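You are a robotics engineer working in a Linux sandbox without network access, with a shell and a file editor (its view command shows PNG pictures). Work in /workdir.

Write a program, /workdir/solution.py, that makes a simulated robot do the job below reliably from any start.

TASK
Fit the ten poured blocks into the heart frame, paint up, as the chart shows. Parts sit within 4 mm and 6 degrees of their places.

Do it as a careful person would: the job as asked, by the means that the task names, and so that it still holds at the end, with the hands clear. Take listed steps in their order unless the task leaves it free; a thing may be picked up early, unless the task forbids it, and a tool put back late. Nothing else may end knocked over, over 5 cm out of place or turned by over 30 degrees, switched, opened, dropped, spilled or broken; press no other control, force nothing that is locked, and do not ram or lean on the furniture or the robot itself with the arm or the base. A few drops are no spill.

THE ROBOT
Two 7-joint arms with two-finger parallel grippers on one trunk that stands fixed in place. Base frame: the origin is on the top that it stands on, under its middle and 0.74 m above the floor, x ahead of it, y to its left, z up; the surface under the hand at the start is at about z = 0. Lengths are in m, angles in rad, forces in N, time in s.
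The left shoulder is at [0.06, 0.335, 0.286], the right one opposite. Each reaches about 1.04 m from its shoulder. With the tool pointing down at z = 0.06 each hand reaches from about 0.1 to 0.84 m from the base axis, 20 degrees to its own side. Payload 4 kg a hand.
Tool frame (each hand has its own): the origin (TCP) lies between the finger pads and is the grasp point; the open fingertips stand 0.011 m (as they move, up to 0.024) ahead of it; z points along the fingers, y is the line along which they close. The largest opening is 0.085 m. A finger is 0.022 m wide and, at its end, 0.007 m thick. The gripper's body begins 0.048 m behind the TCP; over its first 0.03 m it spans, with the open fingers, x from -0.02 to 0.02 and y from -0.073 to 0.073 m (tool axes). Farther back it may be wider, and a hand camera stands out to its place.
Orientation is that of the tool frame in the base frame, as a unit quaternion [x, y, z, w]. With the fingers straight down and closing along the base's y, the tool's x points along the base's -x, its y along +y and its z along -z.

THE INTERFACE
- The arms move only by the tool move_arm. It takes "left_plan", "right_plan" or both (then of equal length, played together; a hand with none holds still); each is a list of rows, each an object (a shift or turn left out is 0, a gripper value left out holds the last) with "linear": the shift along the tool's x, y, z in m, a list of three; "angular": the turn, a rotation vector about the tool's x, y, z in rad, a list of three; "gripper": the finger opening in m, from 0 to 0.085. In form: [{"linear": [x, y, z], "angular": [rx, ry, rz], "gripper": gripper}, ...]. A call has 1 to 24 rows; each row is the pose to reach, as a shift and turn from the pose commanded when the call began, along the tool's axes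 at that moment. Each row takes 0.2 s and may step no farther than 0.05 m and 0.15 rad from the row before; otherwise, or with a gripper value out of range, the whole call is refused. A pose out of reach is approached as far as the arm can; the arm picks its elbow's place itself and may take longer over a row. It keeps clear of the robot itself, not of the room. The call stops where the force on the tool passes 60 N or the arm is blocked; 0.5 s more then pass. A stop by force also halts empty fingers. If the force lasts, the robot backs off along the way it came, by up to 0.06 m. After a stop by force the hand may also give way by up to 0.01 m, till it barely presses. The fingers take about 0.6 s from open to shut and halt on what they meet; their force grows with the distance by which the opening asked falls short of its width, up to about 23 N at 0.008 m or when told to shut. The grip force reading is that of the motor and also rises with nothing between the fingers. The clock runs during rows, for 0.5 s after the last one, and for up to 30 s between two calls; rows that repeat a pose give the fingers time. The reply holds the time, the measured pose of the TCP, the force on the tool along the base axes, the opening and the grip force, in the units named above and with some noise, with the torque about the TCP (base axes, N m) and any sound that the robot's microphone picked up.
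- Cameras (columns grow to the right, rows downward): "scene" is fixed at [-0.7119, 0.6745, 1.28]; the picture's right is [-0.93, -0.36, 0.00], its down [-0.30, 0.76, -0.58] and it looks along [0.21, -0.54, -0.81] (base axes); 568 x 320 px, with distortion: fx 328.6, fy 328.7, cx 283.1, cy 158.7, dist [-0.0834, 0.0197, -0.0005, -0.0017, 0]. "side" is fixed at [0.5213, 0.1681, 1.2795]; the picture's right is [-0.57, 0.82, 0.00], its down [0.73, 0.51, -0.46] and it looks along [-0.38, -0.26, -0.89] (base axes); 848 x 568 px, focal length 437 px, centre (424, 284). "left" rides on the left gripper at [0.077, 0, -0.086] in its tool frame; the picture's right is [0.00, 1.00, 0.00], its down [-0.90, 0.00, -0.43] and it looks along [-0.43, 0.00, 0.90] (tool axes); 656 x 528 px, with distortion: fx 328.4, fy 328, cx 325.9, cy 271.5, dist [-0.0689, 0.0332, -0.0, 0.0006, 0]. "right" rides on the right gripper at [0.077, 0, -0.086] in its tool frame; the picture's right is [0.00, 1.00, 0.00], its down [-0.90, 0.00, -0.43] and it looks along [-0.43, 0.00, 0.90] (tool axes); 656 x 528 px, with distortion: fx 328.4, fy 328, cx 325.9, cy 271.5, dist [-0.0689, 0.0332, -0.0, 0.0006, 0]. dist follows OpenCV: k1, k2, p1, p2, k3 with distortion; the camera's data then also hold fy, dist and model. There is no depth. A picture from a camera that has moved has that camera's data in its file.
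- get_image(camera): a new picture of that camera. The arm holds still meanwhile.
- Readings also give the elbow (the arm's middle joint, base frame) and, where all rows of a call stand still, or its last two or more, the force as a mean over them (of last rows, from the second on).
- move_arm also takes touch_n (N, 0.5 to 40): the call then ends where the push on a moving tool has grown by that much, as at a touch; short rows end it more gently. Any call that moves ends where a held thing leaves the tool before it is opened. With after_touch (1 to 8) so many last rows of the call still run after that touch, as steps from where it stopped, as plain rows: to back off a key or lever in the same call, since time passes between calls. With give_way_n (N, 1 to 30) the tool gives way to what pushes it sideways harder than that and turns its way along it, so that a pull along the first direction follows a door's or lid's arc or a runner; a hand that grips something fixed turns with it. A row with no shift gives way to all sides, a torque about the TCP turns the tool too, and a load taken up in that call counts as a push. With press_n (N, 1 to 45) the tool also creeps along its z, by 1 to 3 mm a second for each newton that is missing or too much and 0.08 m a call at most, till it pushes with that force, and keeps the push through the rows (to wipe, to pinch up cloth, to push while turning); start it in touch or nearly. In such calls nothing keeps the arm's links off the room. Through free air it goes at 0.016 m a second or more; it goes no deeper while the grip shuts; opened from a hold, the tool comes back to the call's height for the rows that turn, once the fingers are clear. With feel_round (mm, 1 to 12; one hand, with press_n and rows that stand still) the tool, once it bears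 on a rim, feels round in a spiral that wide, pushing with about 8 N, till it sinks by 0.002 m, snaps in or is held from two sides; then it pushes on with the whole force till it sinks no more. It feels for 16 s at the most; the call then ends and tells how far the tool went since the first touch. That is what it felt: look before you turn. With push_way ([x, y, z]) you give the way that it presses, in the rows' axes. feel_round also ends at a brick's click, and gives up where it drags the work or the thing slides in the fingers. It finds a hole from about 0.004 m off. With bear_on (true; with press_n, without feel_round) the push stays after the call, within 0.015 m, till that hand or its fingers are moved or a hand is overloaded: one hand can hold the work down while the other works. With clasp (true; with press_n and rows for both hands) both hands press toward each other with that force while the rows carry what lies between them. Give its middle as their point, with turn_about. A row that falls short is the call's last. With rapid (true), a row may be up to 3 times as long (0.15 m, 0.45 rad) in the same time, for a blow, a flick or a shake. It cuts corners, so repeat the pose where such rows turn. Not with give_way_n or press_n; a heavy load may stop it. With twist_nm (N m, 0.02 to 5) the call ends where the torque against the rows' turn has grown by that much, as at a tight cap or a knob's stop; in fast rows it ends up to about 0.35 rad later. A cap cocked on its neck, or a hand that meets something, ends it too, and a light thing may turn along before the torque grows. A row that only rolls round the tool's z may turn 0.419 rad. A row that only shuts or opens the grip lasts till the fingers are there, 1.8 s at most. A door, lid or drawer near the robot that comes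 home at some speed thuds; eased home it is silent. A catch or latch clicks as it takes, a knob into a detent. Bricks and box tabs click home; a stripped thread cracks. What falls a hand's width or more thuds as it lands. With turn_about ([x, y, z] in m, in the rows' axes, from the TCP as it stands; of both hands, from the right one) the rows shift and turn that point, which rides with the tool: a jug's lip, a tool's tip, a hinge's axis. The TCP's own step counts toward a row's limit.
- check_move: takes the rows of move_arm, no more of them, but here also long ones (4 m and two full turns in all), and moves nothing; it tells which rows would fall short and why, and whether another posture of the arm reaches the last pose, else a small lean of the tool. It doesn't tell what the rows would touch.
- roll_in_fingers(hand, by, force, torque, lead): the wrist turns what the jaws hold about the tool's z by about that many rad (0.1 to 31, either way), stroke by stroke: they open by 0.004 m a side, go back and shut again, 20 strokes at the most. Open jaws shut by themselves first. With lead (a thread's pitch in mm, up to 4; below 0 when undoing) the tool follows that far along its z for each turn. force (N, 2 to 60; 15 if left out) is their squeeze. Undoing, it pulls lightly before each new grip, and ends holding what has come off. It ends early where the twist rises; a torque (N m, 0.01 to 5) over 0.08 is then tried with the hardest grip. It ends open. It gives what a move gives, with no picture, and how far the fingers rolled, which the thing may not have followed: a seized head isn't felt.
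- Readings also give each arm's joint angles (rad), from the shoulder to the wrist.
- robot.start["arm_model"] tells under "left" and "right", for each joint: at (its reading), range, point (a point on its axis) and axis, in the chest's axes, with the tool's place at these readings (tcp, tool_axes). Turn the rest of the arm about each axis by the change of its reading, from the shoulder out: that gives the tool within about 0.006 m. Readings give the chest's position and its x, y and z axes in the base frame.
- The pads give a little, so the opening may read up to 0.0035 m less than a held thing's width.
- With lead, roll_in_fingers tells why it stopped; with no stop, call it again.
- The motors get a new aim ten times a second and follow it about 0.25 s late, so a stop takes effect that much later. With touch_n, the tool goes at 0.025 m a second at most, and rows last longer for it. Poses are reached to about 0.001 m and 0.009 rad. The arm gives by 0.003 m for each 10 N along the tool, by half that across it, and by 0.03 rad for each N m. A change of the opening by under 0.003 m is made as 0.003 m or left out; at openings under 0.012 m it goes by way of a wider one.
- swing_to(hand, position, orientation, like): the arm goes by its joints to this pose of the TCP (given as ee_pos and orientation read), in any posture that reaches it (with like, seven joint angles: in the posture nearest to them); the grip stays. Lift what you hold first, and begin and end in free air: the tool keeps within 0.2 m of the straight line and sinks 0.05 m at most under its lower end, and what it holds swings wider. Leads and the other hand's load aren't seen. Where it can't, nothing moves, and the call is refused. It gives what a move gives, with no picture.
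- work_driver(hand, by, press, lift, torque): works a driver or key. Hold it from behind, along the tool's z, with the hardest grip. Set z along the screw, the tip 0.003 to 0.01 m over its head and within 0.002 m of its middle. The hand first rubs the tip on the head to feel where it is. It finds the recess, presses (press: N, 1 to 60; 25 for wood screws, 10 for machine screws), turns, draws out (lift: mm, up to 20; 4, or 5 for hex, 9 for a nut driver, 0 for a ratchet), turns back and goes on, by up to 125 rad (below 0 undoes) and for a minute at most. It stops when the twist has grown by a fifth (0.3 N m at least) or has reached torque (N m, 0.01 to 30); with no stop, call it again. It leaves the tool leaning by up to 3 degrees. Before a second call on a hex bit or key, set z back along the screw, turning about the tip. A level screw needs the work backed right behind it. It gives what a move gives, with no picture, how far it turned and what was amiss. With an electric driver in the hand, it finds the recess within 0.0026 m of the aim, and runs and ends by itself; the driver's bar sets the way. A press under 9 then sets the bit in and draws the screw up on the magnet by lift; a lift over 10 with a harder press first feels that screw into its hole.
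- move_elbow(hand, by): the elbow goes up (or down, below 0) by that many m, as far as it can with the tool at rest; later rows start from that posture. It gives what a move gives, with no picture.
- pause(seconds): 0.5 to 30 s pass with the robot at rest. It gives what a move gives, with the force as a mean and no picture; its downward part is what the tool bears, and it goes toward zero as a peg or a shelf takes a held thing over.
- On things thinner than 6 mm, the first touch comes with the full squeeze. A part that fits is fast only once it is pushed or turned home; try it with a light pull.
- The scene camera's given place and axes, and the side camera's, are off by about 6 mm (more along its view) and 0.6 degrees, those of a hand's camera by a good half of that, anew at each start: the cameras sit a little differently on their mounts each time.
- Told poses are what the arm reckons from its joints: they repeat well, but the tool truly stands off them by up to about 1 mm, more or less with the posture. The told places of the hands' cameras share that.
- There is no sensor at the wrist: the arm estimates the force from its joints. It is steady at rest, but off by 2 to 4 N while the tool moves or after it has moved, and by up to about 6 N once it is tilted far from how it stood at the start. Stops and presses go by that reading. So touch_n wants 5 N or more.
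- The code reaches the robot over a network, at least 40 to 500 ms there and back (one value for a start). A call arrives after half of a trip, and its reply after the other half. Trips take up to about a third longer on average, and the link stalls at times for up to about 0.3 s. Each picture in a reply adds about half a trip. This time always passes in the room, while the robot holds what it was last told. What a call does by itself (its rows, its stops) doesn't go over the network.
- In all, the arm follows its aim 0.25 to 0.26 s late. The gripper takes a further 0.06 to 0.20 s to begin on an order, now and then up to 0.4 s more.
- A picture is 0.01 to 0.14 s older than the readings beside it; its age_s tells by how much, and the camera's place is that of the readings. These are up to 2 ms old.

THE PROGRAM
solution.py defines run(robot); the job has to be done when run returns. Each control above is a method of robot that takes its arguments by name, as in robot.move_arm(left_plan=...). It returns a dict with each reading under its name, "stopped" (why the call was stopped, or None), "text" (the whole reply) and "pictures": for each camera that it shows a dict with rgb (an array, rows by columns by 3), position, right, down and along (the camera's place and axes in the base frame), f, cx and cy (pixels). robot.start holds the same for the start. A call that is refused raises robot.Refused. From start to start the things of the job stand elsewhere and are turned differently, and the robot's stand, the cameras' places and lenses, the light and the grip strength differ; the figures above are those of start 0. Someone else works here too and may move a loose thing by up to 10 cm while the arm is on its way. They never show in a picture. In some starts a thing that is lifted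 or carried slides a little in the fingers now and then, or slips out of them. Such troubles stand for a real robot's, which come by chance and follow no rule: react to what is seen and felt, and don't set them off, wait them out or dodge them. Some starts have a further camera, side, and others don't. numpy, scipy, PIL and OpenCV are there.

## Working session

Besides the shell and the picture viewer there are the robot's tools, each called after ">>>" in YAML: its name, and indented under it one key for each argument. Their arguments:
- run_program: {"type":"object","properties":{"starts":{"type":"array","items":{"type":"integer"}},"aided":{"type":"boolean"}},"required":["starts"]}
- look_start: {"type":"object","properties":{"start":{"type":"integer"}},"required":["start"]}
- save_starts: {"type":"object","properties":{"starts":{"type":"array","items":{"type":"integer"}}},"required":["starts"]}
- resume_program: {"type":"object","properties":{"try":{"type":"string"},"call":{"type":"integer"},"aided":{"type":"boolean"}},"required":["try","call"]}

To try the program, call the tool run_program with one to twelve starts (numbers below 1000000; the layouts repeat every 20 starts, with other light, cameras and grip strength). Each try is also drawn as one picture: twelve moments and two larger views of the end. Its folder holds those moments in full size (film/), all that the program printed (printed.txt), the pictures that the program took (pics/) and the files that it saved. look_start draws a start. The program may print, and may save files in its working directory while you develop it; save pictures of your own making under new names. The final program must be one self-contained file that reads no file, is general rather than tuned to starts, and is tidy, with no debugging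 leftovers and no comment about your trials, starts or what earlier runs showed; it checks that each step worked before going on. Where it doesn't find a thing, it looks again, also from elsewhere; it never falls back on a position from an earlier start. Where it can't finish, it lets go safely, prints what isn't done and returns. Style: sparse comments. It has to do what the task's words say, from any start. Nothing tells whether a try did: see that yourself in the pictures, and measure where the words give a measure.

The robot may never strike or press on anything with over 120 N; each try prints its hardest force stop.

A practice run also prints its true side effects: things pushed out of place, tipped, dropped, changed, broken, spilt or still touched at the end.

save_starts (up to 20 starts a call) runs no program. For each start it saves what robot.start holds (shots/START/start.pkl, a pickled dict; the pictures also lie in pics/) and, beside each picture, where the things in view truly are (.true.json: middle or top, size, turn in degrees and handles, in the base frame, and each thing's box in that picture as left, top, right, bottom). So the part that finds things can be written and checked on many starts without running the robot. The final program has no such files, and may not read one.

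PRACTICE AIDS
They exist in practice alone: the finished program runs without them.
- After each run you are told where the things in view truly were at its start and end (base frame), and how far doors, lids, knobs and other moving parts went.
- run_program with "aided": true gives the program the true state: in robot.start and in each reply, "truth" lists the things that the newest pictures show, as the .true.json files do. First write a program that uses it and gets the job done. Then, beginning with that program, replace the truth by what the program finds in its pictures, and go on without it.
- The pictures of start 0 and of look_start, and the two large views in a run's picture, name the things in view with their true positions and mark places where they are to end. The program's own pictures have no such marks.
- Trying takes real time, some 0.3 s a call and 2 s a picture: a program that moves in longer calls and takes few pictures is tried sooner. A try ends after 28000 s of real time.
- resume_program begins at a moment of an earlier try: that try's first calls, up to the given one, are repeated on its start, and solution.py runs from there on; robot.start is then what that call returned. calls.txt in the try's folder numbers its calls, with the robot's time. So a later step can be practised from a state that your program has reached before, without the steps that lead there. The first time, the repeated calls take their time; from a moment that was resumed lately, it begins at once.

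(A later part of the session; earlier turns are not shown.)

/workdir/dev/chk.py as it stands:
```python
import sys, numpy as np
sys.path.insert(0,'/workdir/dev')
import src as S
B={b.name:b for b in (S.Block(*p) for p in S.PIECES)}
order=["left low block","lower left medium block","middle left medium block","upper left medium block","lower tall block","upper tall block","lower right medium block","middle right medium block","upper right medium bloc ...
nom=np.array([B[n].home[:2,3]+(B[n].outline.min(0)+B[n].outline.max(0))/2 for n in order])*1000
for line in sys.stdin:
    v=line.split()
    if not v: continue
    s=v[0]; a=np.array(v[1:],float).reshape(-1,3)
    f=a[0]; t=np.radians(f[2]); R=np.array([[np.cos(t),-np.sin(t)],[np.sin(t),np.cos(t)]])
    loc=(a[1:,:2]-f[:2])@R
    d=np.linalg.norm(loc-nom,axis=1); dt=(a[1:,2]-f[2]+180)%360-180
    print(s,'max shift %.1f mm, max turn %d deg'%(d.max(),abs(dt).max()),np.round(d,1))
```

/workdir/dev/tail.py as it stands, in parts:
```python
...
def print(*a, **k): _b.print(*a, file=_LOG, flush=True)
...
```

View /workdir/runs/020_start39/film.png

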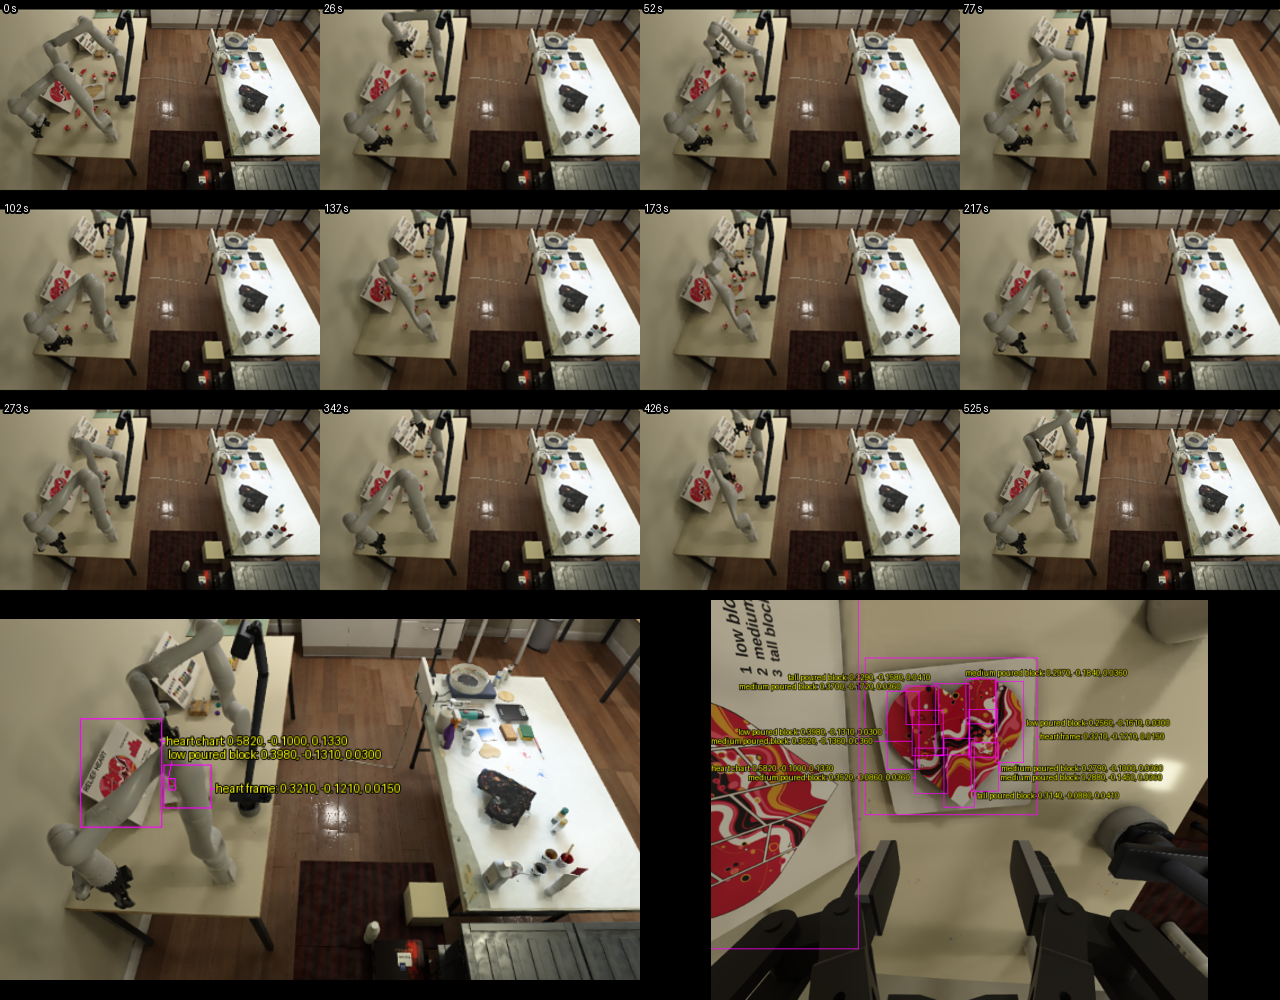

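```bash
cd /workdir && head -20 runs/020_start31/calls.txt | cut -c1-220; ls runs/020_start31/pics | head -8; ls runs/020_start31/pics | wc -l; cat runs/020_start31/pics/$(ls runs/020_start31/pics | grep json | sed -n 8p); cat dev/rp.py
```

```text
1 2.3 s move_arm
2 2.8 s get_image
3 5.3 s move_arm
4 5.8 s get_image
5 8.3 s move_arm
6 8.7 s get_image
7 11.4 s move_arm
8 11.8 s get_image
9 15.8 s move_elbow
10 17.0 s move_arm
11 25.5 s swing_to
12 29.3 s move_arm
13 33.4 s move_arm
14 33.9 s get_image
15 39.2 s check_move
16 43.3 s move_arm
17 43.7 s get_image
18 44.5 s check_move
19 49.0 s move_arm
20 49.6 s get_image
000_left.json
000_left.png
000_right.json
000_right.png
000_scene.json
000_scene.png
000_side.json
000_side.png
170
{"position": [0.2241, -0.2349, 0.5009], "right": [0.1532, 0.9882, -0.0038], "down": [0.9595, -0.1479, 0.2398], "along": [0.2365, -0.0404, -0.9708], "f": 328.4, "cx": 325.9, "cy": 271.5, "fy": 328.0, "dist": [-0.0689, 0.0332, -0.0, 0.0006, 0], "model": "radial", "age_s": 0.017}import sys,glob,pickle,json,time,re,os; sys.path.insert(0,'dev')
from src import *
np.set_printoptions(linewidth=200,suppress=True,precision=2)
class Run:
    def __init__(s,n):
        a,b=str(n).split('/'); s.d=f'runs/{int(a):03d}_start{b}'
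        s.files=[f for f in sorted(glob.glob(s.d+'/pics/*.png'),key=lambda f:int(os.path.basename(f).split('_')[0])) if not os.path.basename(f).startswith('000')]
        s.log=open(s.d+('/log.txt' if os.path.exists(s.d+'/log.txt') else '/printed.txt')).read().split('\n'); s.rec=pickle.load(open(s.d+'/rec.pkl','rb'))
        s.files=s.files[len(s.files)-len(s.rec):]
        s.B=[Block(*p) for p in PIECES]; s.search=None
        if os.path.exists(s.d+'/paint.pkl'):
            for b,p in zip(s.B,pickle.load(open(s.d+'/paint.pkl','rb'))): b.paint=p
    def view(s,k):
        f=s.files[k-1]; p=json.load(open(f[:-3]+'json')); p['rgb']=cv2.imread(f)[...,::-1]; r=s.rec[k-1]
        return View(p,r['mount'],r['tool'],r['opening'])
    def scene(s,k):
        """the state just before picture k"""
        st=s.rec[k-1]['state']; S=Scene([(.06,.335,.286),(.06,-.335,.286)]); S.blocks=s.B; s.search=s.search or PaintSearch(s.B); S.search=s.search
        S.set_chart(st['chart'] if st['chart'] is not None else s.rec[-1]['state']['chart']); S.frame=st['frame']; S.strangers=list(st['strangers'])
        for b,T in zip(s.B,st['poses']): b.pose=T
        S.held=None if st['held'] is None else s.B[st['held']]
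        if S.held: S.held.pose=s.rec[k-1]['tool']@st['grip']
        return S
def show(ims,cols=2,scale=1,name='v/a.png'):
    ims=[np.clip(i,0,255).astype(np.uint8) for i in ims]
    while len(ims)%cols: ims.append(ims[0]*0)
    im=np.vstack([np.hstack(ims[i:i+cols]) for i in range(0,len(ims),cols)])
    cv2.imwrite(name,cv2.resize(im[...,::-1],None,fx=scale,fy=scale,interpolation=cv2.INTER_AREA if scale<1 else cv2.INTER_LINEAR))
def overlay(v,st):
    im=v.rgb.astype(np.uint8).copy()
    def poly(T,P,c): cv2.polylines(im,[(v.project(apply(T,P))*8).astype(np.int32)],True,c,1,cv2.LINE_AA,3)
    if st['frame'] is not None: poly(st['frame'],OPENING,(0,0,255))
    for p,T in zip(PIECES,st['poses']):
        if T is not None and apply(inv(v.pose),T[:3,3])[2]>.05: poly(T,Block(*p).outline,(0,255,0))
    return im
if __name__=='__main__':
    r=Run(sys.argv[1]); ks=[int(k) for k in sys.argv[2].split(',')]
    ims=[]
    for k in ks:
        v=r.view(k); im=overlay(v,r.rec[min(k,len(r.rec)-1)]['state']) if len(sys.argv)>5 else v.rgb.astype(np.uint8); cv2.putText(im,str(k),(8,24),0,.8,(0,255,0),2); ims.append(im)
    show(ims,int(sys.argv[3]) if len(sys.argv)>3 else 2,float(sys.argv[4]) if len(sys.argv)>4 else 1)
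```

```bash
cd /workdir && cat > dev/sheet.py <<'EOF'
import sys,glob,os,cv2,numpy as np
d=sys.argv[1]; lo,hi=int(sys.argv[2]),int(sys.argv[3]); cols=int(sys.argv[4]); sc=float(sys.argv[5]); out=sys.argv[6] if len(sys.argv)>6 else 'v/a.png'
fs=[f for f in sorted(glob.glob(f'runs/{d}/pics/*.png')) if not os.path.basename(f).startswith('000')]
print(len(fs))
ims=[]
for k,f in list(enumerate(fs,1))[lo-1:hi]:
    im=cv2.resize(cv2.imread(f),None,fx=sc,fy=sc,interpolation=cv2.INTER_AREA); cv2.putText(im,f'{k} {os.path.basename(f)[:5]}',(3,14),0,.45,(0,255,0),1); ims.append(im)
while len(ims)%cols: ims.append(ims[0]*0)
cv2.imwrite(out,np.vstack([np.hstack(ims[i:i+cols]) for i in range(0,len(ims),cols)]))
EOF
python3 dev/sheet.py 020_start39 55 110 8 0.3 v/a.png; python3 dev/sheet.py 020_start31 10 81 9 0.27 v/b.png
```

```text
91
81
```

View /workdir/v/a.png

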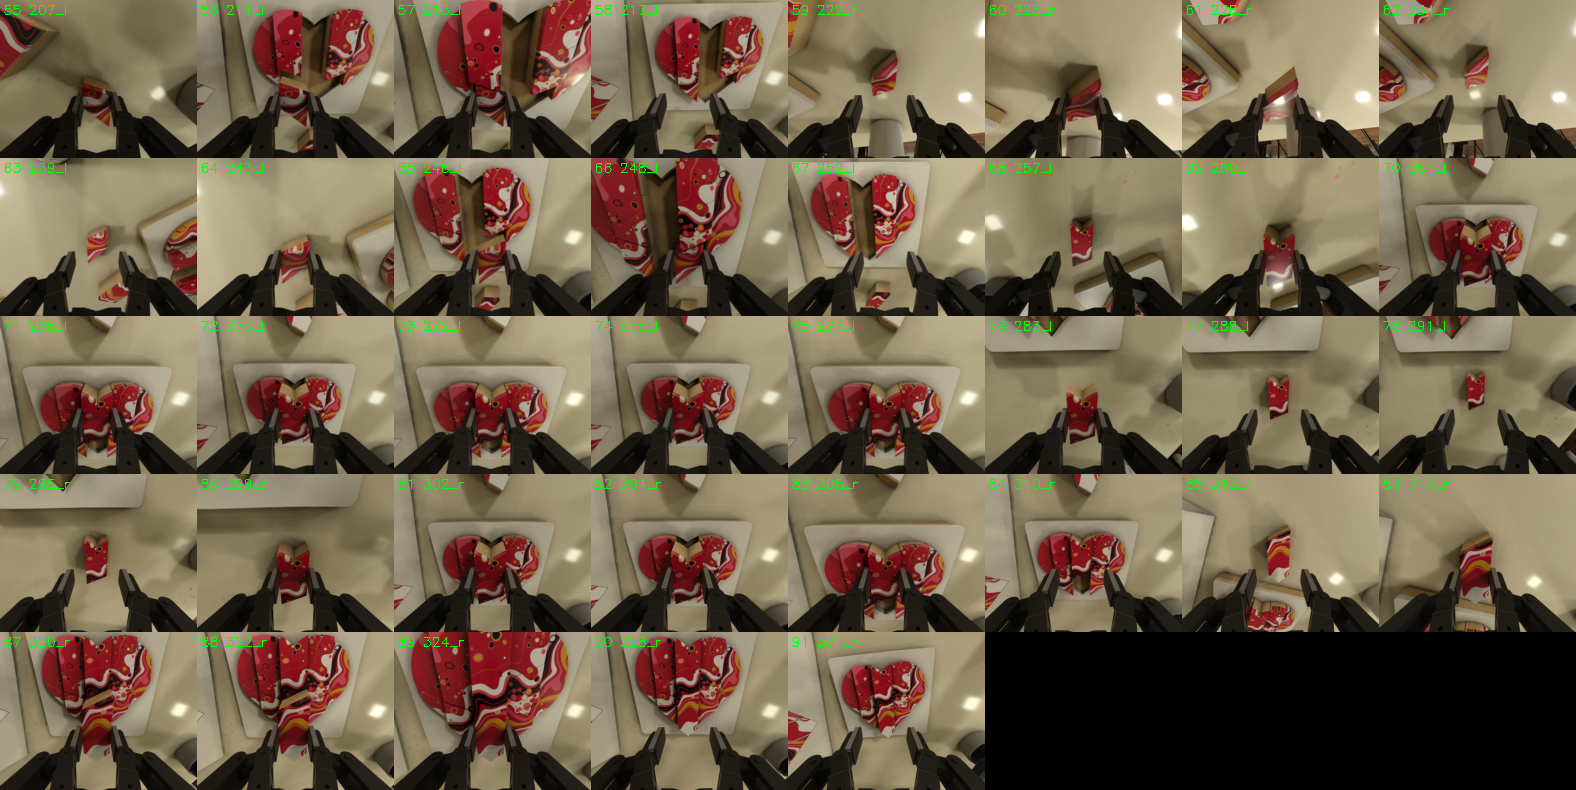

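View /workdir/v/b.png

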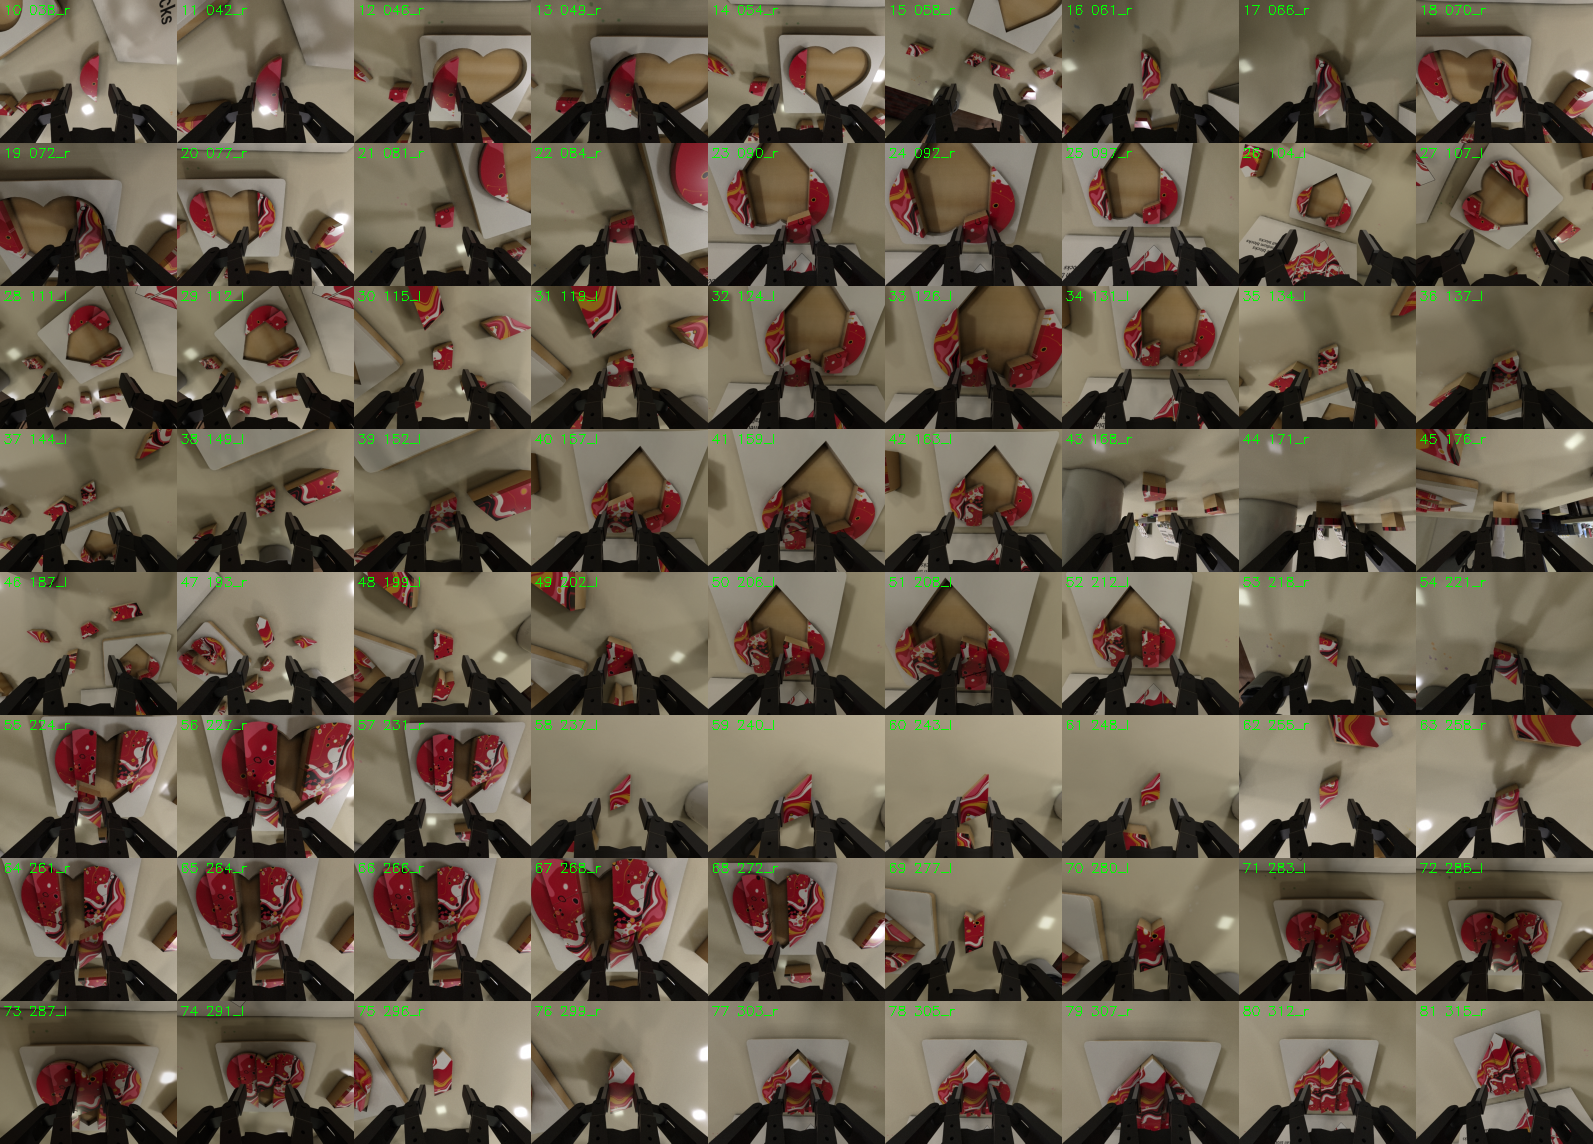

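```bash
cd /workdir && python3 dev/sheet.py 020_start33 28 81 9 0.27 v/a.png; python3 dev/sheet.py 020_start35 10 45 9 0.27 v/b.png
```

```text
87
76
```

View /workdir/v/a.png

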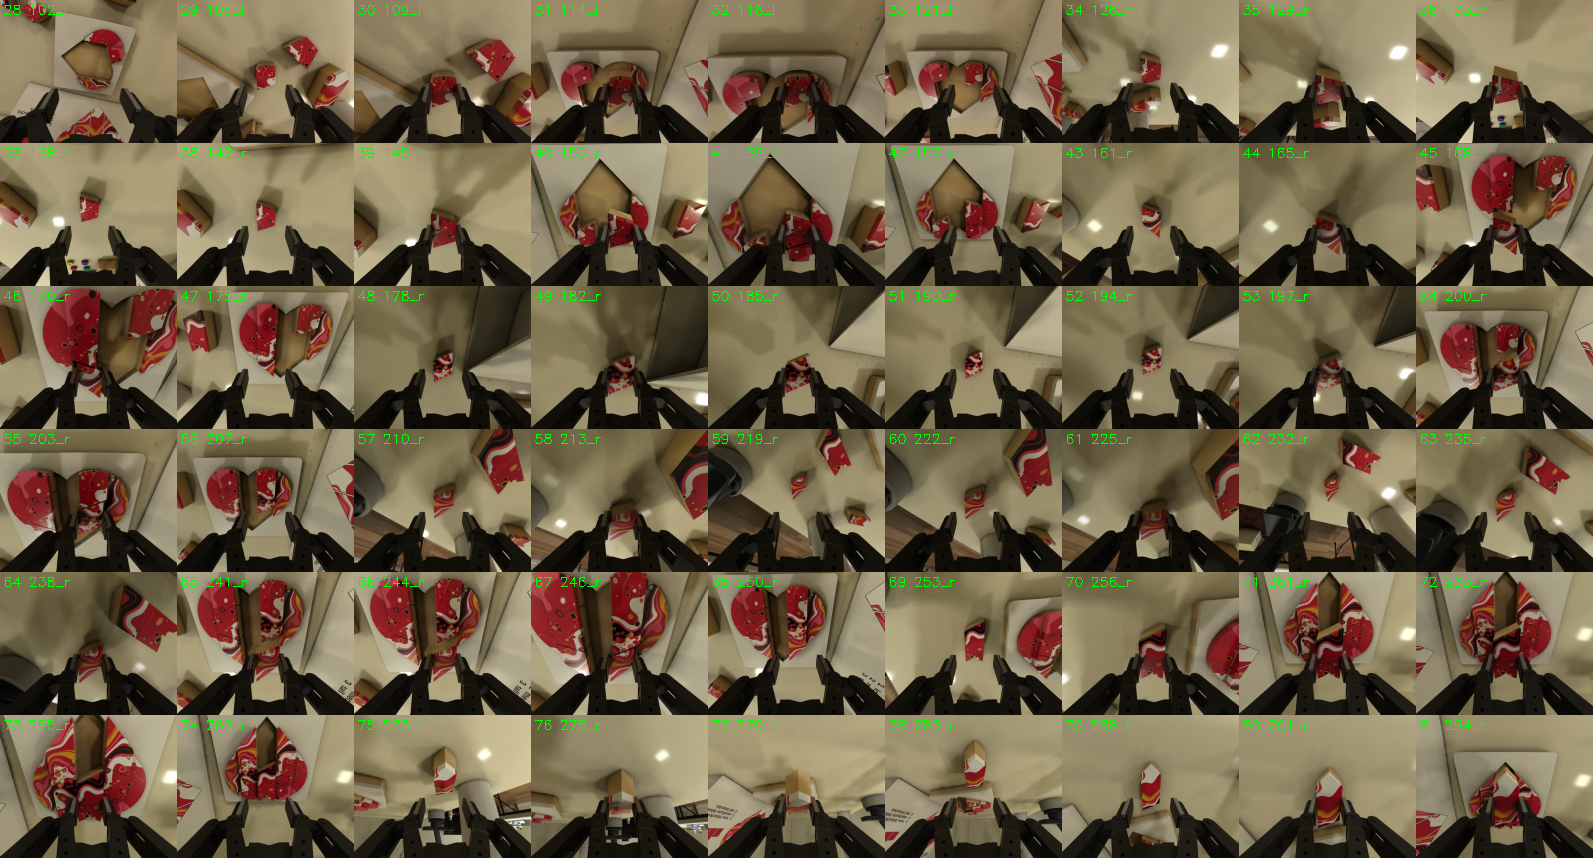

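View /workdir/v/b.png

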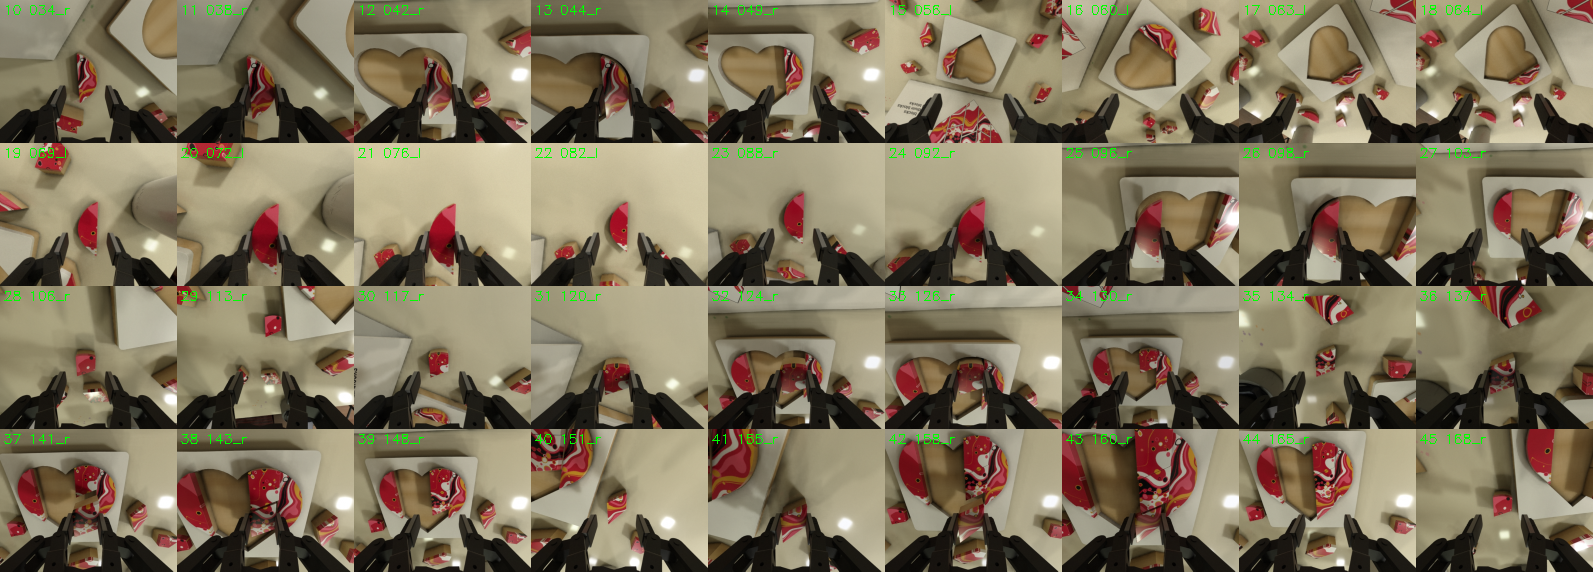

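>>> run_program:
  starts: [140,141,142,143,144,145,146,147,148,149]

```text
start 140: the program ran to its end; ended at 320 s after 204 calls; force stops 0; side effects: none; picture: runs/021_start140/film.png
truly, at the start (base frame, m): heart frame middle [0.368, -0.21, 0.015], turned -89.0 degrees; low poured block middle [0.455, -0.499, 0.01], turned 166.0 degrees; medium poured block middle [0.221, 0.171, 0.016], turned -110.0 degrees; medium poured block middle [0.374, -0.555, 0.016], turned -150.0 degrees; medium poured block middle [0.367, -0.036, 0.016], turned 33.0 degrees; tall poured block middle [0.22, -0.533, 0.021], turned 31.0 degrees; tall poured block middle [0.253, 0.0, 0.021], turned 22.0 degrees; medium poured block middle [0.198, -0.219, 0.016], turned -139.0 degrees; medium poured block middle [0.46, -0.012, 0.016], turned 109.0 degrees; medium poured block middle [0.3, -0.466, 0.016], turned 18.0 degrees; low poured block middle [0.546, 0.095, 0.01], turned -70.0 degrees; heart chart middle [0.631, -0.199, 0.133], turned -90.0 degrees
truly, at the end (base frame, m): heart frame middle [0.368, -0.21, 0.015], turned -89.0 degrees; low poured block middle [0.393, -0.137, 0.03], turned -90.0 degrees; medium poured block middle [0.338, -0.173, 0.036], turned -89.0 degrees; medium poured block middle [0.389, -0.173, 0.036], turned -90.0 degrees; medium poured block middle [0.427, -0.173, 0.036], turned -90.0 degrees; tall poured block middle [0.333, -0.211, 0.041], turned -90.0 degrees; tall poured block middle [0.405, -0.21, 0.041], turned -89.0 degrees; medium poured block middle [0.338, -0.247, 0.036], turned -89.0 degrees; medium poured block middle [0.385, -0.247, 0.036], turned -89.0 degrees; medium poured block middle [0.425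, -0.246, 0.036], turned -90.0 degrees; low poured block middle [0.394, -0.282, 0.03], turned -89.0 degrees; heart chart middle [0.631, -0.199, 0.133], turned -90.0 degrees
All ten blocks are in their places.

start 141: the program ran to its end; ended at 420 s after 222 calls; force stops 0; side effects: none; picture: runs/021_start141/film.png
truly, at the start (base frame, m): heart frame middle [0.368, 0.1, 0.015], turned -90.0 degrees; low poured block middle [0.111, -0.069, 0.01], turned -146.0 degrees; medium poured block middle [0.16, 0.245, 0.016], turned 140.0 degrees; medium poured block middle [0.542, -0.174, 0.016], turned 123.0 degrees; medium poured block middle [0.44, 0.302, 0.016], turned 71.0 degrees; tall poured block middle [0.365, -0.103, 0.021], turned -102.0 degrees; tall poured block middle [0.323, 0.516, 0.021], turned 18.0 degrees; medium poured block middle [0.161, 0.111, 0.016], turned 172.0 degrees; medium poured block middle [0.287, 0.331, 0.016], turned 26.0 degrees; medium poured block middle [0.278, -0.176, 0.016], turned 136.0 degrees; low poured block middle [0.535, 0.449, 0.01], turned -162.0 degrees; heart chart middle [0.617, 0.115, 0.133], turned -94.0 degrees
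truly, at the end (base frame, m): heart frame middle [0.368, 0.1, 0.015], turned -90.0 degrees; low poured block middle [0.393, 0.172, 0.03], turned -90.0 degrees; medium poured block middle [0.339, 0.136, 0.036], turned -90.0 degrees; medium poured block middle [0.39, 0.137, 0.036], turned -90.0 degrees; medium poured block middle [0.427, 0.137, 0.036], turned -90.0 degrees; tall poured block middle [0.334, 0.1, 0.041], turned -90.0 degrees; tall poured block middle [0.405, 0.1, 0.041], turned -90.0 degrees; medium poured block middle [0.338, 0.063, 0.036], turned -90.0 degrees; medium poured block middle [0.385, 0.063, 0.036], turned -89.0 degrees; medium poured block middle [0.424, 0.063, 0.036], turned -90.0 degrees; low poured block middle [0.393, 0.027, 0.03], turned -90.0 degrees; heart chart middle [0.617, 0.115, 0.133], turned -94.0 degrees; red collar middle [0.278, -0.525, 0.006], turned -90.0 degrees; steel stopper middle [0.411, -0.514, 0.04], turned -90.0 degrees; yellow collar middle [0.268, -0.46, 0.006], turned -90.0 degrees; teal collar middle [0.341, -0.525, 0.006], turned -90.0 degrees
All ten blocks are in their places.

start 142: the program ran to its end; ended at 840 s after 498 calls; force stops 0; side effects: none; picture: runs/021_start142/film.png
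truly, at the start (base frame, m): heart frame middle [0.388, -0.176, 0.015], turned 13.0 degrees; low poured block middle [0.44, -0.405, 0.01], turned -32.0 degrees; medium poured block middle [0.135, -0.008, 0.016], turned -121.0 degrees; medium poured block middle [0.294, -0.531, 0.016], turned 60.0 degrees; medium poured block middle [0.273, 0.007, 0.016], turned 37.0 degrees; tall poured block middle [0.094, -0.454, 0.021], turned -1.0 degrees; tall poured block middle [0.164, 0.119, 0.021], turned -139.0 degrees; medium poured block middle [0.499, -0.518, 0.016], turned 130.0 degrees; medium poured block middle [0.276, 0.097, 0.016], turned 67.0 degrees; medium poured block middle [0.341, -0.443, 0.016], turned -139.0 degrees; low poured block middle [0.516, 0.131, 0.01], turned 167.0 degrees; heart chart middle [0.632, -0.2, 0.133], turned -90.0 degrees
truly, at the end (base frame, m): heart frame middle [0.388, -0.176, 0.015], turned 13.0 degrees; low poured block middle [0.312, -0.167, 0.03], turned 13.0 degrees; medium poured block middle [0.359, -0.213, 0.036], turned 13.0 degrees; medium poured block middle [0.347, -0.164, 0.036], turned 12.0 degrees; medium poured block middle [0.339, -0.127, 0.036], turned 13.0 degrees; tall poured block middle [0.395, -0.21, 0.041], turned 13.0 degrees; tall poured block middle [0.38, -0.14, 0.041], turned 13.0 degrees; medium poured block middle [0.429, -0.199, 0.036], turned 13.0 degrees; medium poured block middle [0.421, -0.153, 0.036], turned 12.0 degrees; medium poured block middle [0.411, -0.113, 0.036], turned 10.0 degrees; low poured block middle [0.453, -0.136, 0.03], turned 12.0 degrees; heart chart middle [0.632, -0.2, 0.133], turned -90.0 degrees
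lower left medium block: the lift was cut short
upper tall block: the block sits badly in the fingers
upper left medium block: the fingers cannot get at the block
upper left medium block: the lift was cut short
All ten blocks are in their places.

start 143: the program ran to its end; ended at 368 s after 233 calls; force stops 0; side effects: none; picture: runs/021_start143/film.png
truly, at the start (base frame, m): heart frame middle [0.39, -0.202, 0.015], turned -90.0 degrees; low poured block middle [0.488, -0.407, 0.01], turned -12.0 degrees; medium poured block middle [0.217, 0.139, 0.016], turned -47.0 degrees; medium poured block middle [0.332, -0.438, 0.016], turned 71.0 degrees; medium poured block middle [0.203, -0.173, 0.016], turned 75.0 degrees; tall poured block middle [0.191, -0.483, 0.021], turned -52.0 degrees; tall poured block middle [0.393, -0.042, 0.021], turned 89.0 degrees; medium poured block middle [0.172, -0.353, 0.016], turned 13.0 degrees; medium poured block middle [0.144, 0.031, 0.016], turned -6.0 degrees; medium poured block middle [0.308, -0.367, 0.016], turned 167.0 degrees; low poured block middle [0.419, 0.148, 0.01], turned -136.0 degrees; heart chart middle [0.619, -0.125, 0.133], turned -90.0 degrees
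truly, at the end (base frame, m): heart frame middle [0.39, -0.202, 0.015], turned -90.0 degrees; low poured block middle [0.416, -0.129, 0.03], turned -90.0 degrees; medium poured block middle [0.361, -0.165, 0.036], turned -91.0 degrees; medium poured block middle [0.412, -0.165, 0.036], turned -91.0 degrees; medium poured block middle [0.45, -0.165, 0.036], turned -90.0 degrees; tall poured block middle [0.356, -0.201, 0.041], turned -91.0 degrees; tall poured block middle [0.428, -0.202, 0.041], turned -90.0 degrees; medium poured block middle [0.36, -0.238, 0.036], turned -90.0 degrees; medium poured block middle [0.406, -0.239, 0.036], turned -90.0 degrees; medium poured block middle [0.446, -0.239, 0.036], turned -90.0 degrees; low poured block middle [0.415, -0.274, 0.03], turned -90.0 degrees; heart chart middle [0.619, -0.125, 0.133], turned -90.0 degrees
All ten blocks are in their places.

start 144: the program ran to its end; ended at 436 s after 251 calls; force stops 0; side effects: none; picture: runs/021_start144/film.png
truly, at the start (base frame, m): heart frame middle [0.332, 0.003, 0.015], turned -94.0 degrees; low poured block middle [0.366, -0.19, 0.01], turned 172.0 degrees; medium poured block middle [0.33, 0.338, 0.016], turned -119.0 degrees; medium poured block middle [0.563, -0.27, 0.016], turned -160.0 degrees; medium poured block middle [0.299, 0.195, 0.016], turned 90.0 degrees; tall poured block middle [0.428, -0.373, 0.021], turned -64.0 degrees; tall poured block middle [0.094, -0.088, 0.021], turned -107.0 degrees; medium poured block middle [0.12, -0.177, 0.016], turned 117.0 degrees; medium poured block middle [0.098, 0.184, 0.016], turned -27.0 degrees; medium poured block middle [0.435, -0.268, 0.016], turned -155.0 degrees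; low poured block middle [0.422, 0.278, 0.01], turned 174.0 degrees; heart chart middle [0.586, -0.008, 0.133], turned -90.0 degrees
truly, at the end (base frame, m): heart frame middle [0.332, 0.003, 0.015], turned -94.0 degrees; low poured block middle [0.362, 0.073, 0.03], turned -94.0 degrees; medium poured block middle [0.306, 0.042, 0.036], turned -94.0 degrees; medium poured block middle [0.356, 0.038, 0.036], turned -94.0 degrees; medium poured block middle [0.393, 0.036, 0.036], turned -94.0 degrees; tall poured block middle [0.298, 0.006, 0.041], turned -94.0 degrees; tall poured block middle [0.37, 0.0, 0.041], turned -94.0 degrees; medium poured block middle [0.299, -0.032, 0.036], turned -94.0 degrees; medium poured block middle [0.346, -0.035, 0.036], turned -93.0 degrees; medium poured block middle [0.386, -0.038, 0.036], turned -95.0 degrees; low poured block middle [0.352, -0.071, 0.03], turned -94.0 degrees; heart chart middle [0.586, -0.008, 0.133], turned -90.0 degrees
All ten blocks are in their places.

start 145: the program ran to its end; ended at 689 s after 381 calls; force stops 0; side effects: none; picture: runs/021_start145/film.png
truly, at the start (base frame, m): heart frame middle [0.343, -0.065, 0.015], turned -88.0 degrees; low poured block middle [0.307, -0.356, 0.01], turned -138.0 degrees; medium poured block middle [0.403, 0.33, 0.016], turned -69.0 degrees; medium poured block middle [0.41, -0.302, 0.016], turned 47.0 degrees; medium poured block middle [0.219, 0.11, 0.016], turned -152.0 degrees; tall poured block middle [0.119, -0.179, 0.021], turned -153.0 degrees; tall poured block middle [0.097, 0.087, 0.021], turned -174.0 degrees; medium poured block middle [0.002, -0.179, 0.016], turned -108.0 degrees; medium poured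 block middle [0.019, 0.127, 0.016], turned 130.0 degrees; medium poured block middle [0.301, -0.253, 0.016], turned 101.0 degrees; low poured block middle [0.405, 0.198, 0.01], turned 165.0 degrees; heart chart middle [0.578, -0.038, 0.133], turned -89.0 degrees
truly, at the end (base frame, m): heart frame middle [0.343, -0.065, 0.015], turned -88.0 degrees; low poured block middle [0.365, 0.008, 0.03], turned -87.0 degrees; medium poured block middle [0.313, -0.03, 0.036], turned -87.0 degrees; medium poured block middle [0.363, -0.027, 0.036], turned -87.0 degrees; medium poured block middle [0.401, -0.025, 0.036], turned -87.0 degrees; tall poured block middle [0.31, -0.066, 0.041], turned -87.0 degrees; tall poured block middle [0.381, -0.064, 0.041], turned -87.0 degrees; medium poured block middle [0.315, -0.103, 0.036], turned -87.0 degrees; medium poured block middle [0.36, -0.101, 0.036], turned -87.0 degrees; medium poured block middle [0.401, -0.1, 0.036], turned -88.0 degrees; low poured block middle [0.371, -0.136, 0.03], turned -88.0 degrees; heart chart middle [0.578, -0.038, 0.133], turned -89.0 degrees
lower left medium block: the block has been moved
lower right medium block: the move was cut short
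lower tall block: the lift was cut short
All ten blocks are in their places.

start 146: the program ran to its end; ended at 478 s after 288 calls; force stops 0; side effects: none; picture: runs/021_start146/film.png
truly, at the start (base frame, m): heart frame middle [0.402, -0.107, 0.015], turned -92.0 degrees; low poured block middle [0.507, -0.391, 0.01], turned 177.0 degrees; medium poured block middle [0.223, 0.148, 0.016], turned -149.0 degrees; medium poured block middle [0.376, -0.451, 0.016], turned -6.0 degrees; medium poured block middle [0.377, 0.228, 0.016], turned 42.0 degrees; tall poured block middle [0.257, -0.378, 0.021], turned 46.0 degrees; tall poured block middle [0.12, 0.009, 0.021], turned 13.0 degrees; medium poured block middle [0.139, -0.18, 0.016], turned 138.0 degrees; medium poured block middle [0.476, 0.254, 0.016], turned 146.0 degrees; medium poured block middle [0.331, -0.279, 0.016], turned 16.0 degrees; low poured block middle [0.427, 0.084, 0.01], turned -40.0 degrees; heart chart middle [0.629, -0.043, 0.133], turned -91.0 degrees
truly, at the end (base frame, m): heart frame middle [0.402, -0.107, 0.015], turned -92.0 degrees; low poured block middle [0.43, -0.035, 0.03], turned -92.0 degrees; medium poured block middle [0.375, -0.069, 0.036], turned -92.0 degrees; medium poured block middle [0.425, -0.071, 0.036], turned -93.0 degrees; medium poured block middle [0.462, -0.072, 0.036], turned -92.0 degrees; tall poured block middle [0.368, -0.106, 0.041], turned -92.0 degrees; tall poured block middle [0.439, -0.108, 0.041], turned -92.0 degrees; medium poured block middle [0.371, -0.143, 0.036], turned -92.0 degrees; medium poured block middle [0.417, -0.145, 0.036], turned -92.0 degrees; medium poured block middle [0.457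, -0.146, 0.036], turned -92.0 degrees; low poured block middle [0.424, -0.18, 0.03], turned -92.0 degrees; heart chart middle [0.629, -0.043, 0.133], turned -91.0 degrees
left low block: the block sits badly in the fingers
upper left medium block: the lift was cut short
All ten blocks are in their places.

start 147: the program ran to its end; ended at 535 s after 252 calls; force stops 0; side effects: none; picture: runs/021_start147/film.png
truly, at the start (base frame, m): heart frame middle [0.41, -0.207, 0.015], turned -92.0 degrees; low poured block middle [0.392, -0.446, 0.01], turned 19.0 degrees; medium poured block middle [0.27, 0.014, 0.016], turned -18.0 degrees; medium poured block middle [0.534, -0.551, 0.016], turned 78.0 degrees; medium poured block middle [0.265, 0.187, 0.016], turned -53.0 degrees; tall poured block middle [0.213, -0.439, 0.021], turned 153.0 degrees; tall poured block middle [0.234, -0.137, 0.021], turned -161.0 degrees; medium poured block middle [0.169, -0.296, 0.016], turned -166.0 degrees; medium poured block middle [0.509, 0.147, 0.016], turned 158.0 degrees; medium poured block middle [0.29, -0.379, 0.016], turned -12.0 degrees; low poured block middle [0.453, 0.004, 0.01], turned 169.0 degrees; heart chart middle [0.628, -0.234, 0.133], turned -90.0 degrees
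truly, at the end (base frame, m): heart frame middle [0.41, -0.207, 0.015], turned -92.0 degrees; low poured block middle [0.439, -0.136, 0.03], turned -93.0 degrees; medium poured block middle [0.383, -0.169, 0.036], turned -92.0 degrees; medium poured block middle [0.434, -0.171, 0.036], turned -93.0 degrees; medium poured block middle [0.471, -0.173, 0.036], turned -92.0 degrees; tall poured block middle [0.376, -0.206, 0.041], turned -92.0 degrees; tall poured block middle [0.448, -0.209, 0.041], turned -93.0 degrees; medium poured block middle [0.378, -0.243, 0.036], turned -93.0 degrees; medium poured block middle [0.425, -0.245, 0.036], turned -91.0 degrees; medium poured block middle [0.465, -0.246, 0.036], turned -93.0 degrees; low poured block middle [0.433, -0.281, 0.03], turned -92.0 degrees; heart chart middle [0.628, -0.234, 0.133], turned -90.0 degrees
All ten blocks are in their places.

start 148: the program ran to its end; ended at 737 s after 359 calls; force stops 0; side effects: none; picture: runs/021_start148/film.png
truly, at the start (base frame, m): heart frame middle [0.293, -0.085, 0.015], turned 80.0 degrees; low poured block middle [0.386, -0.462, 0.01], turned 145.0 degrees; medium poured block middle [0.095, 0.15, 0.016], turned 105.0 degrees; medium poured block middle [0.178, -0.282, 0.016], turned 172.0 degrees; medium poured block middle [0.211, 0.131, 0.016], turned 24.0 degrees; tall poured block middle [0.249, -0.406, 0.021], turned 137.0 degrees; tall poured block middle [0.335, 0.26, 0.021], turned 25.0 degrees; medium poured block middle [0.096, -0.064, 0.016], turned -174.0 degrees; medium poured block middle [0.25, 0.284, 0.016], turned -167.0 degrees; medium poured block middle [0.345, -0.288, 0.016], turned 149.0 degrees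; low poured block middle [0.318, 0.125, 0.01], turned -177.0 degrees; heart chart middle [0.526, -0.07, 0.133], turned -90.0 degrees
truly, at the end (base frame, m): heart frame middle [0.293, -0.085, 0.015], turned 80.0 degrees; low poured block middle [0.255, -0.152, 0.03], turned 79.0 degrees; medium poured block middle [0.315, -0.127, 0.036], turned 80.0 degrees; medium poured block middle [0.265, -0.118, 0.036], turned 79.0 degrees; medium poured block middle [0.229, -0.111, 0.036], turned 79.0 degrees; tall poured block middle [0.326, -0.091, 0.041], turned 80.0 degrees; tall poured block middle [0.256, -0.079, 0.041], turned 79.0 degrees; medium poured block middle [0.329, -0.055, 0.036], turned 80.0 degrees; medium poured block middle [0.283, -0.046, 0.036], turned 80.0 degrees; medium poured block middle [0.244, -0.04, 0.036], turned 80.0 degrees; low poured block middle [0.281, -0.009, 0.03], turned 79.0 degrees; heart chart middle [0.526, -0.07, 0.133], turned -90.0 degrees
upper right medium block: the block is not where it was
upper tall block: the lift was cut short
lower tall block: the move was cut short
lower tall block: the lift was cut short
All ten blocks are in their places.

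start 149: the program ran to its end; ended at 492 s after 239 calls; force stops 0; side effects: none; picture: runs/021_start149/film.png
truly, at the start (base frame, m): heart frame middle [0.328, -0.122, 0.015], turned -114.0 degrees; low poured block middle [0.535, -0.435, 0.01], turned -21.0 degrees; medium poured block middle [0.24, 0.083, 0.016], turned 80.0 degrees; medium poured block middle [0.29, -0.342, 0.016], turned -174.0 degrees; medium poured block middle [0.337, 0.133, 0.016], turned 146.0 degrees; tall poured block middle [0.372, -0.38, 0.021], turned -163.0 degrees; tall poured block middle [0.135, -0.049, 0.021], turned 174.0 degrees; medium poured block middle [0.188, -0.337, 0.016], turned 173.0 degrees; medium poured block middle [0.15, 0.108, 0.016], turned 75.0 degrees; medium poured block middle [0.297, -0.481, 0.016], turned 52.0 degrees; low poured block middle [0.429, 0.11, 0.01], turned -16.0 degrees; heart chart middle [0.582, -0.15, 0.133], turned -90.0 degrees
truly, at the end (base frame, m): heart frame middle [0.328, -0.122, 0.015], turned -114.0 degrees; low poured block middle [0.381, -0.066, 0.03], turned -114.0 degrees; medium poured block middle [0.317, -0.077, 0.036], turned -114.0 degrees; medium poured block middle [0.363, -0.098, 0.036], turned -114.0 degrees; medium poured block middle [0.397, -0.112, 0.036], turned -114.0 degrees; tall poured block middle [0.296, -0.108, 0.041], turned -114.0 degrees; tall poured block middle [0.363, -0.137, 0.041], turned -114.0 degrees; medium poured block middle [0.287, -0.144, 0.036], turned -114.0 degrees; medium poured block middle [0.328, -0.163, 0.036], turned -114.0 degrees; medium poured block middle [0.365, -0.178, 0.036], turned -114.0 degrees; low poured block middle [0.322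, -0.199, 0.03], turned -114.0 degrees; heart chart middle [0.582, -0.15, 0.133], turned -90.0 degrees
All ten blocks are in their places.
```

```bash
cd /workdir && python3 dev/chk.py <<'EOF'
140 368 -210 -89 393 -137 -90 338 -173 -89 389 -173 -90 427 -173 -90 333 -211 -90 405 -210 -89 338 -247 -89 385 -247 -89 425 -246 -90 394 -282 -89
141 368 100 -90 393 172 -90 339 136 -90 390 137 -90 427 137 -90 334 100 -90 405 100 -90 338 63 -90 385 63 -89 424 63 -90 393 27 -90
142 388 -176 13 312 -167 13 359 -213 13 347 -164 12 339 -127 13 395 -210 13 380 -140 13 429 -199 13 421 -153 12 411 -113 10 453 -136 12
143 390 -202 -90 416 -129 -90 361 -165 -91 412 -165 -91 450 -165 -90 356 -201 -91 428 -202 -90 360 -238 -90 406 -239 -90 446 -239 -90 415 -274 -90
144 332 3 -94 362 73 -94 306 42 -94 356 38 -94 393 36 -94 298 6 -94 370 0 -94 299 -32 -94 346 -35 -93 386 -38 -95 352 -71 -94
145 343 -65 -88 365 8 -87 313 -30 -87 363 -27 -87 401 -25 -87 310 -66 -87 381 -64 -87 315 -103 -87 360 -101 -87 401 -100 -88 371 -136 -88
146 402 -107 -92 430 -35 -92 375 -69 -92 425 -71 -93 462 -72 -92 368 -106 -92 439 -108 -92 371 -143 -92 417 -145 -92 457 -146 -92 424 -180 -92
147 410 -207 -92 439 -136 -93 383 -169 -92 434 -171 -93 471 -173 -92 376 -206 -92 448 -209 -93 378 -243 -93 425 -245 -91 465 -246 -93 433 -281 -92
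148 293 -85 80 255 -152 79 315 -127 80 265 -118 79 229 -111 79 326 -91 80 256 -79 79 329 -55 80 283 -46 80 244 -40 80 281 -9 79
149 328 -122 -114 381 -66 -114 317 -77 -114 363 -98 -114 397 -112 -114 296 -108 -114 363 -137 -114 287 -144 -114 328 -163 -114 365 -178 -114 322 -199 -114
EOF
python3 dev/sheet.py 021_start142 55 170 11 0.23 v/a.png
```

```text
140 max shift 1.8 mm, max turn 1 deg [1.5 1.8 1.  1.  1.3 0.7 0.8 1.8 1.5 1.2]
141 max shift 2.0 mm, max turn 1 deg [0.7 0.4 1.5 1.3 0.2 0.1 1.3 2.  1.3 1.6]
142 max shift 1.7 mm, max turn 3 deg [0.9 0.9 1.6 1.  1.2 0.3 1.6 1.7 1.  1.3]
143 max shift 1.8 mm, max turn 1 deg [1.8 1.3 1.5 1.8 1.  1.1 0.4 1.4 1.3 0.7]
144 max shift 1.8 mm, max turn 1 deg [0.6 1.5 0.9 1.5 0.7 1.3 1.5 1.7 1.8 1. ]
145 max shift 2.3 mm, max turn 1 deg [1.1 0.6 1.6 2.3 0.8 1.2 1.6 0.9 1.7 0.6]
146 max shift 1.9 mm, max turn 1 deg [1.6 1.6 1.2 1.4 0.3 0.3 1.5 1.9 1.5 1.1]
147 max shift 1.9 mm, max turn 1 deg [1.3 1.6 1.9 1.1 0.3 1.3 1.5 1.9 1.5 1.8]
148 max shift 1.9 mm, max turn 1 deg [1.3 1.9 1.8 1.  0.3 0.8 0.1 1.5 0.4 1.4]
149 max shift 2.1 mm, max turn 0 deg [1.4 1.3 1.1 1.5 1.2 1.3 2.1 2.1 1.  1.5]
148
```

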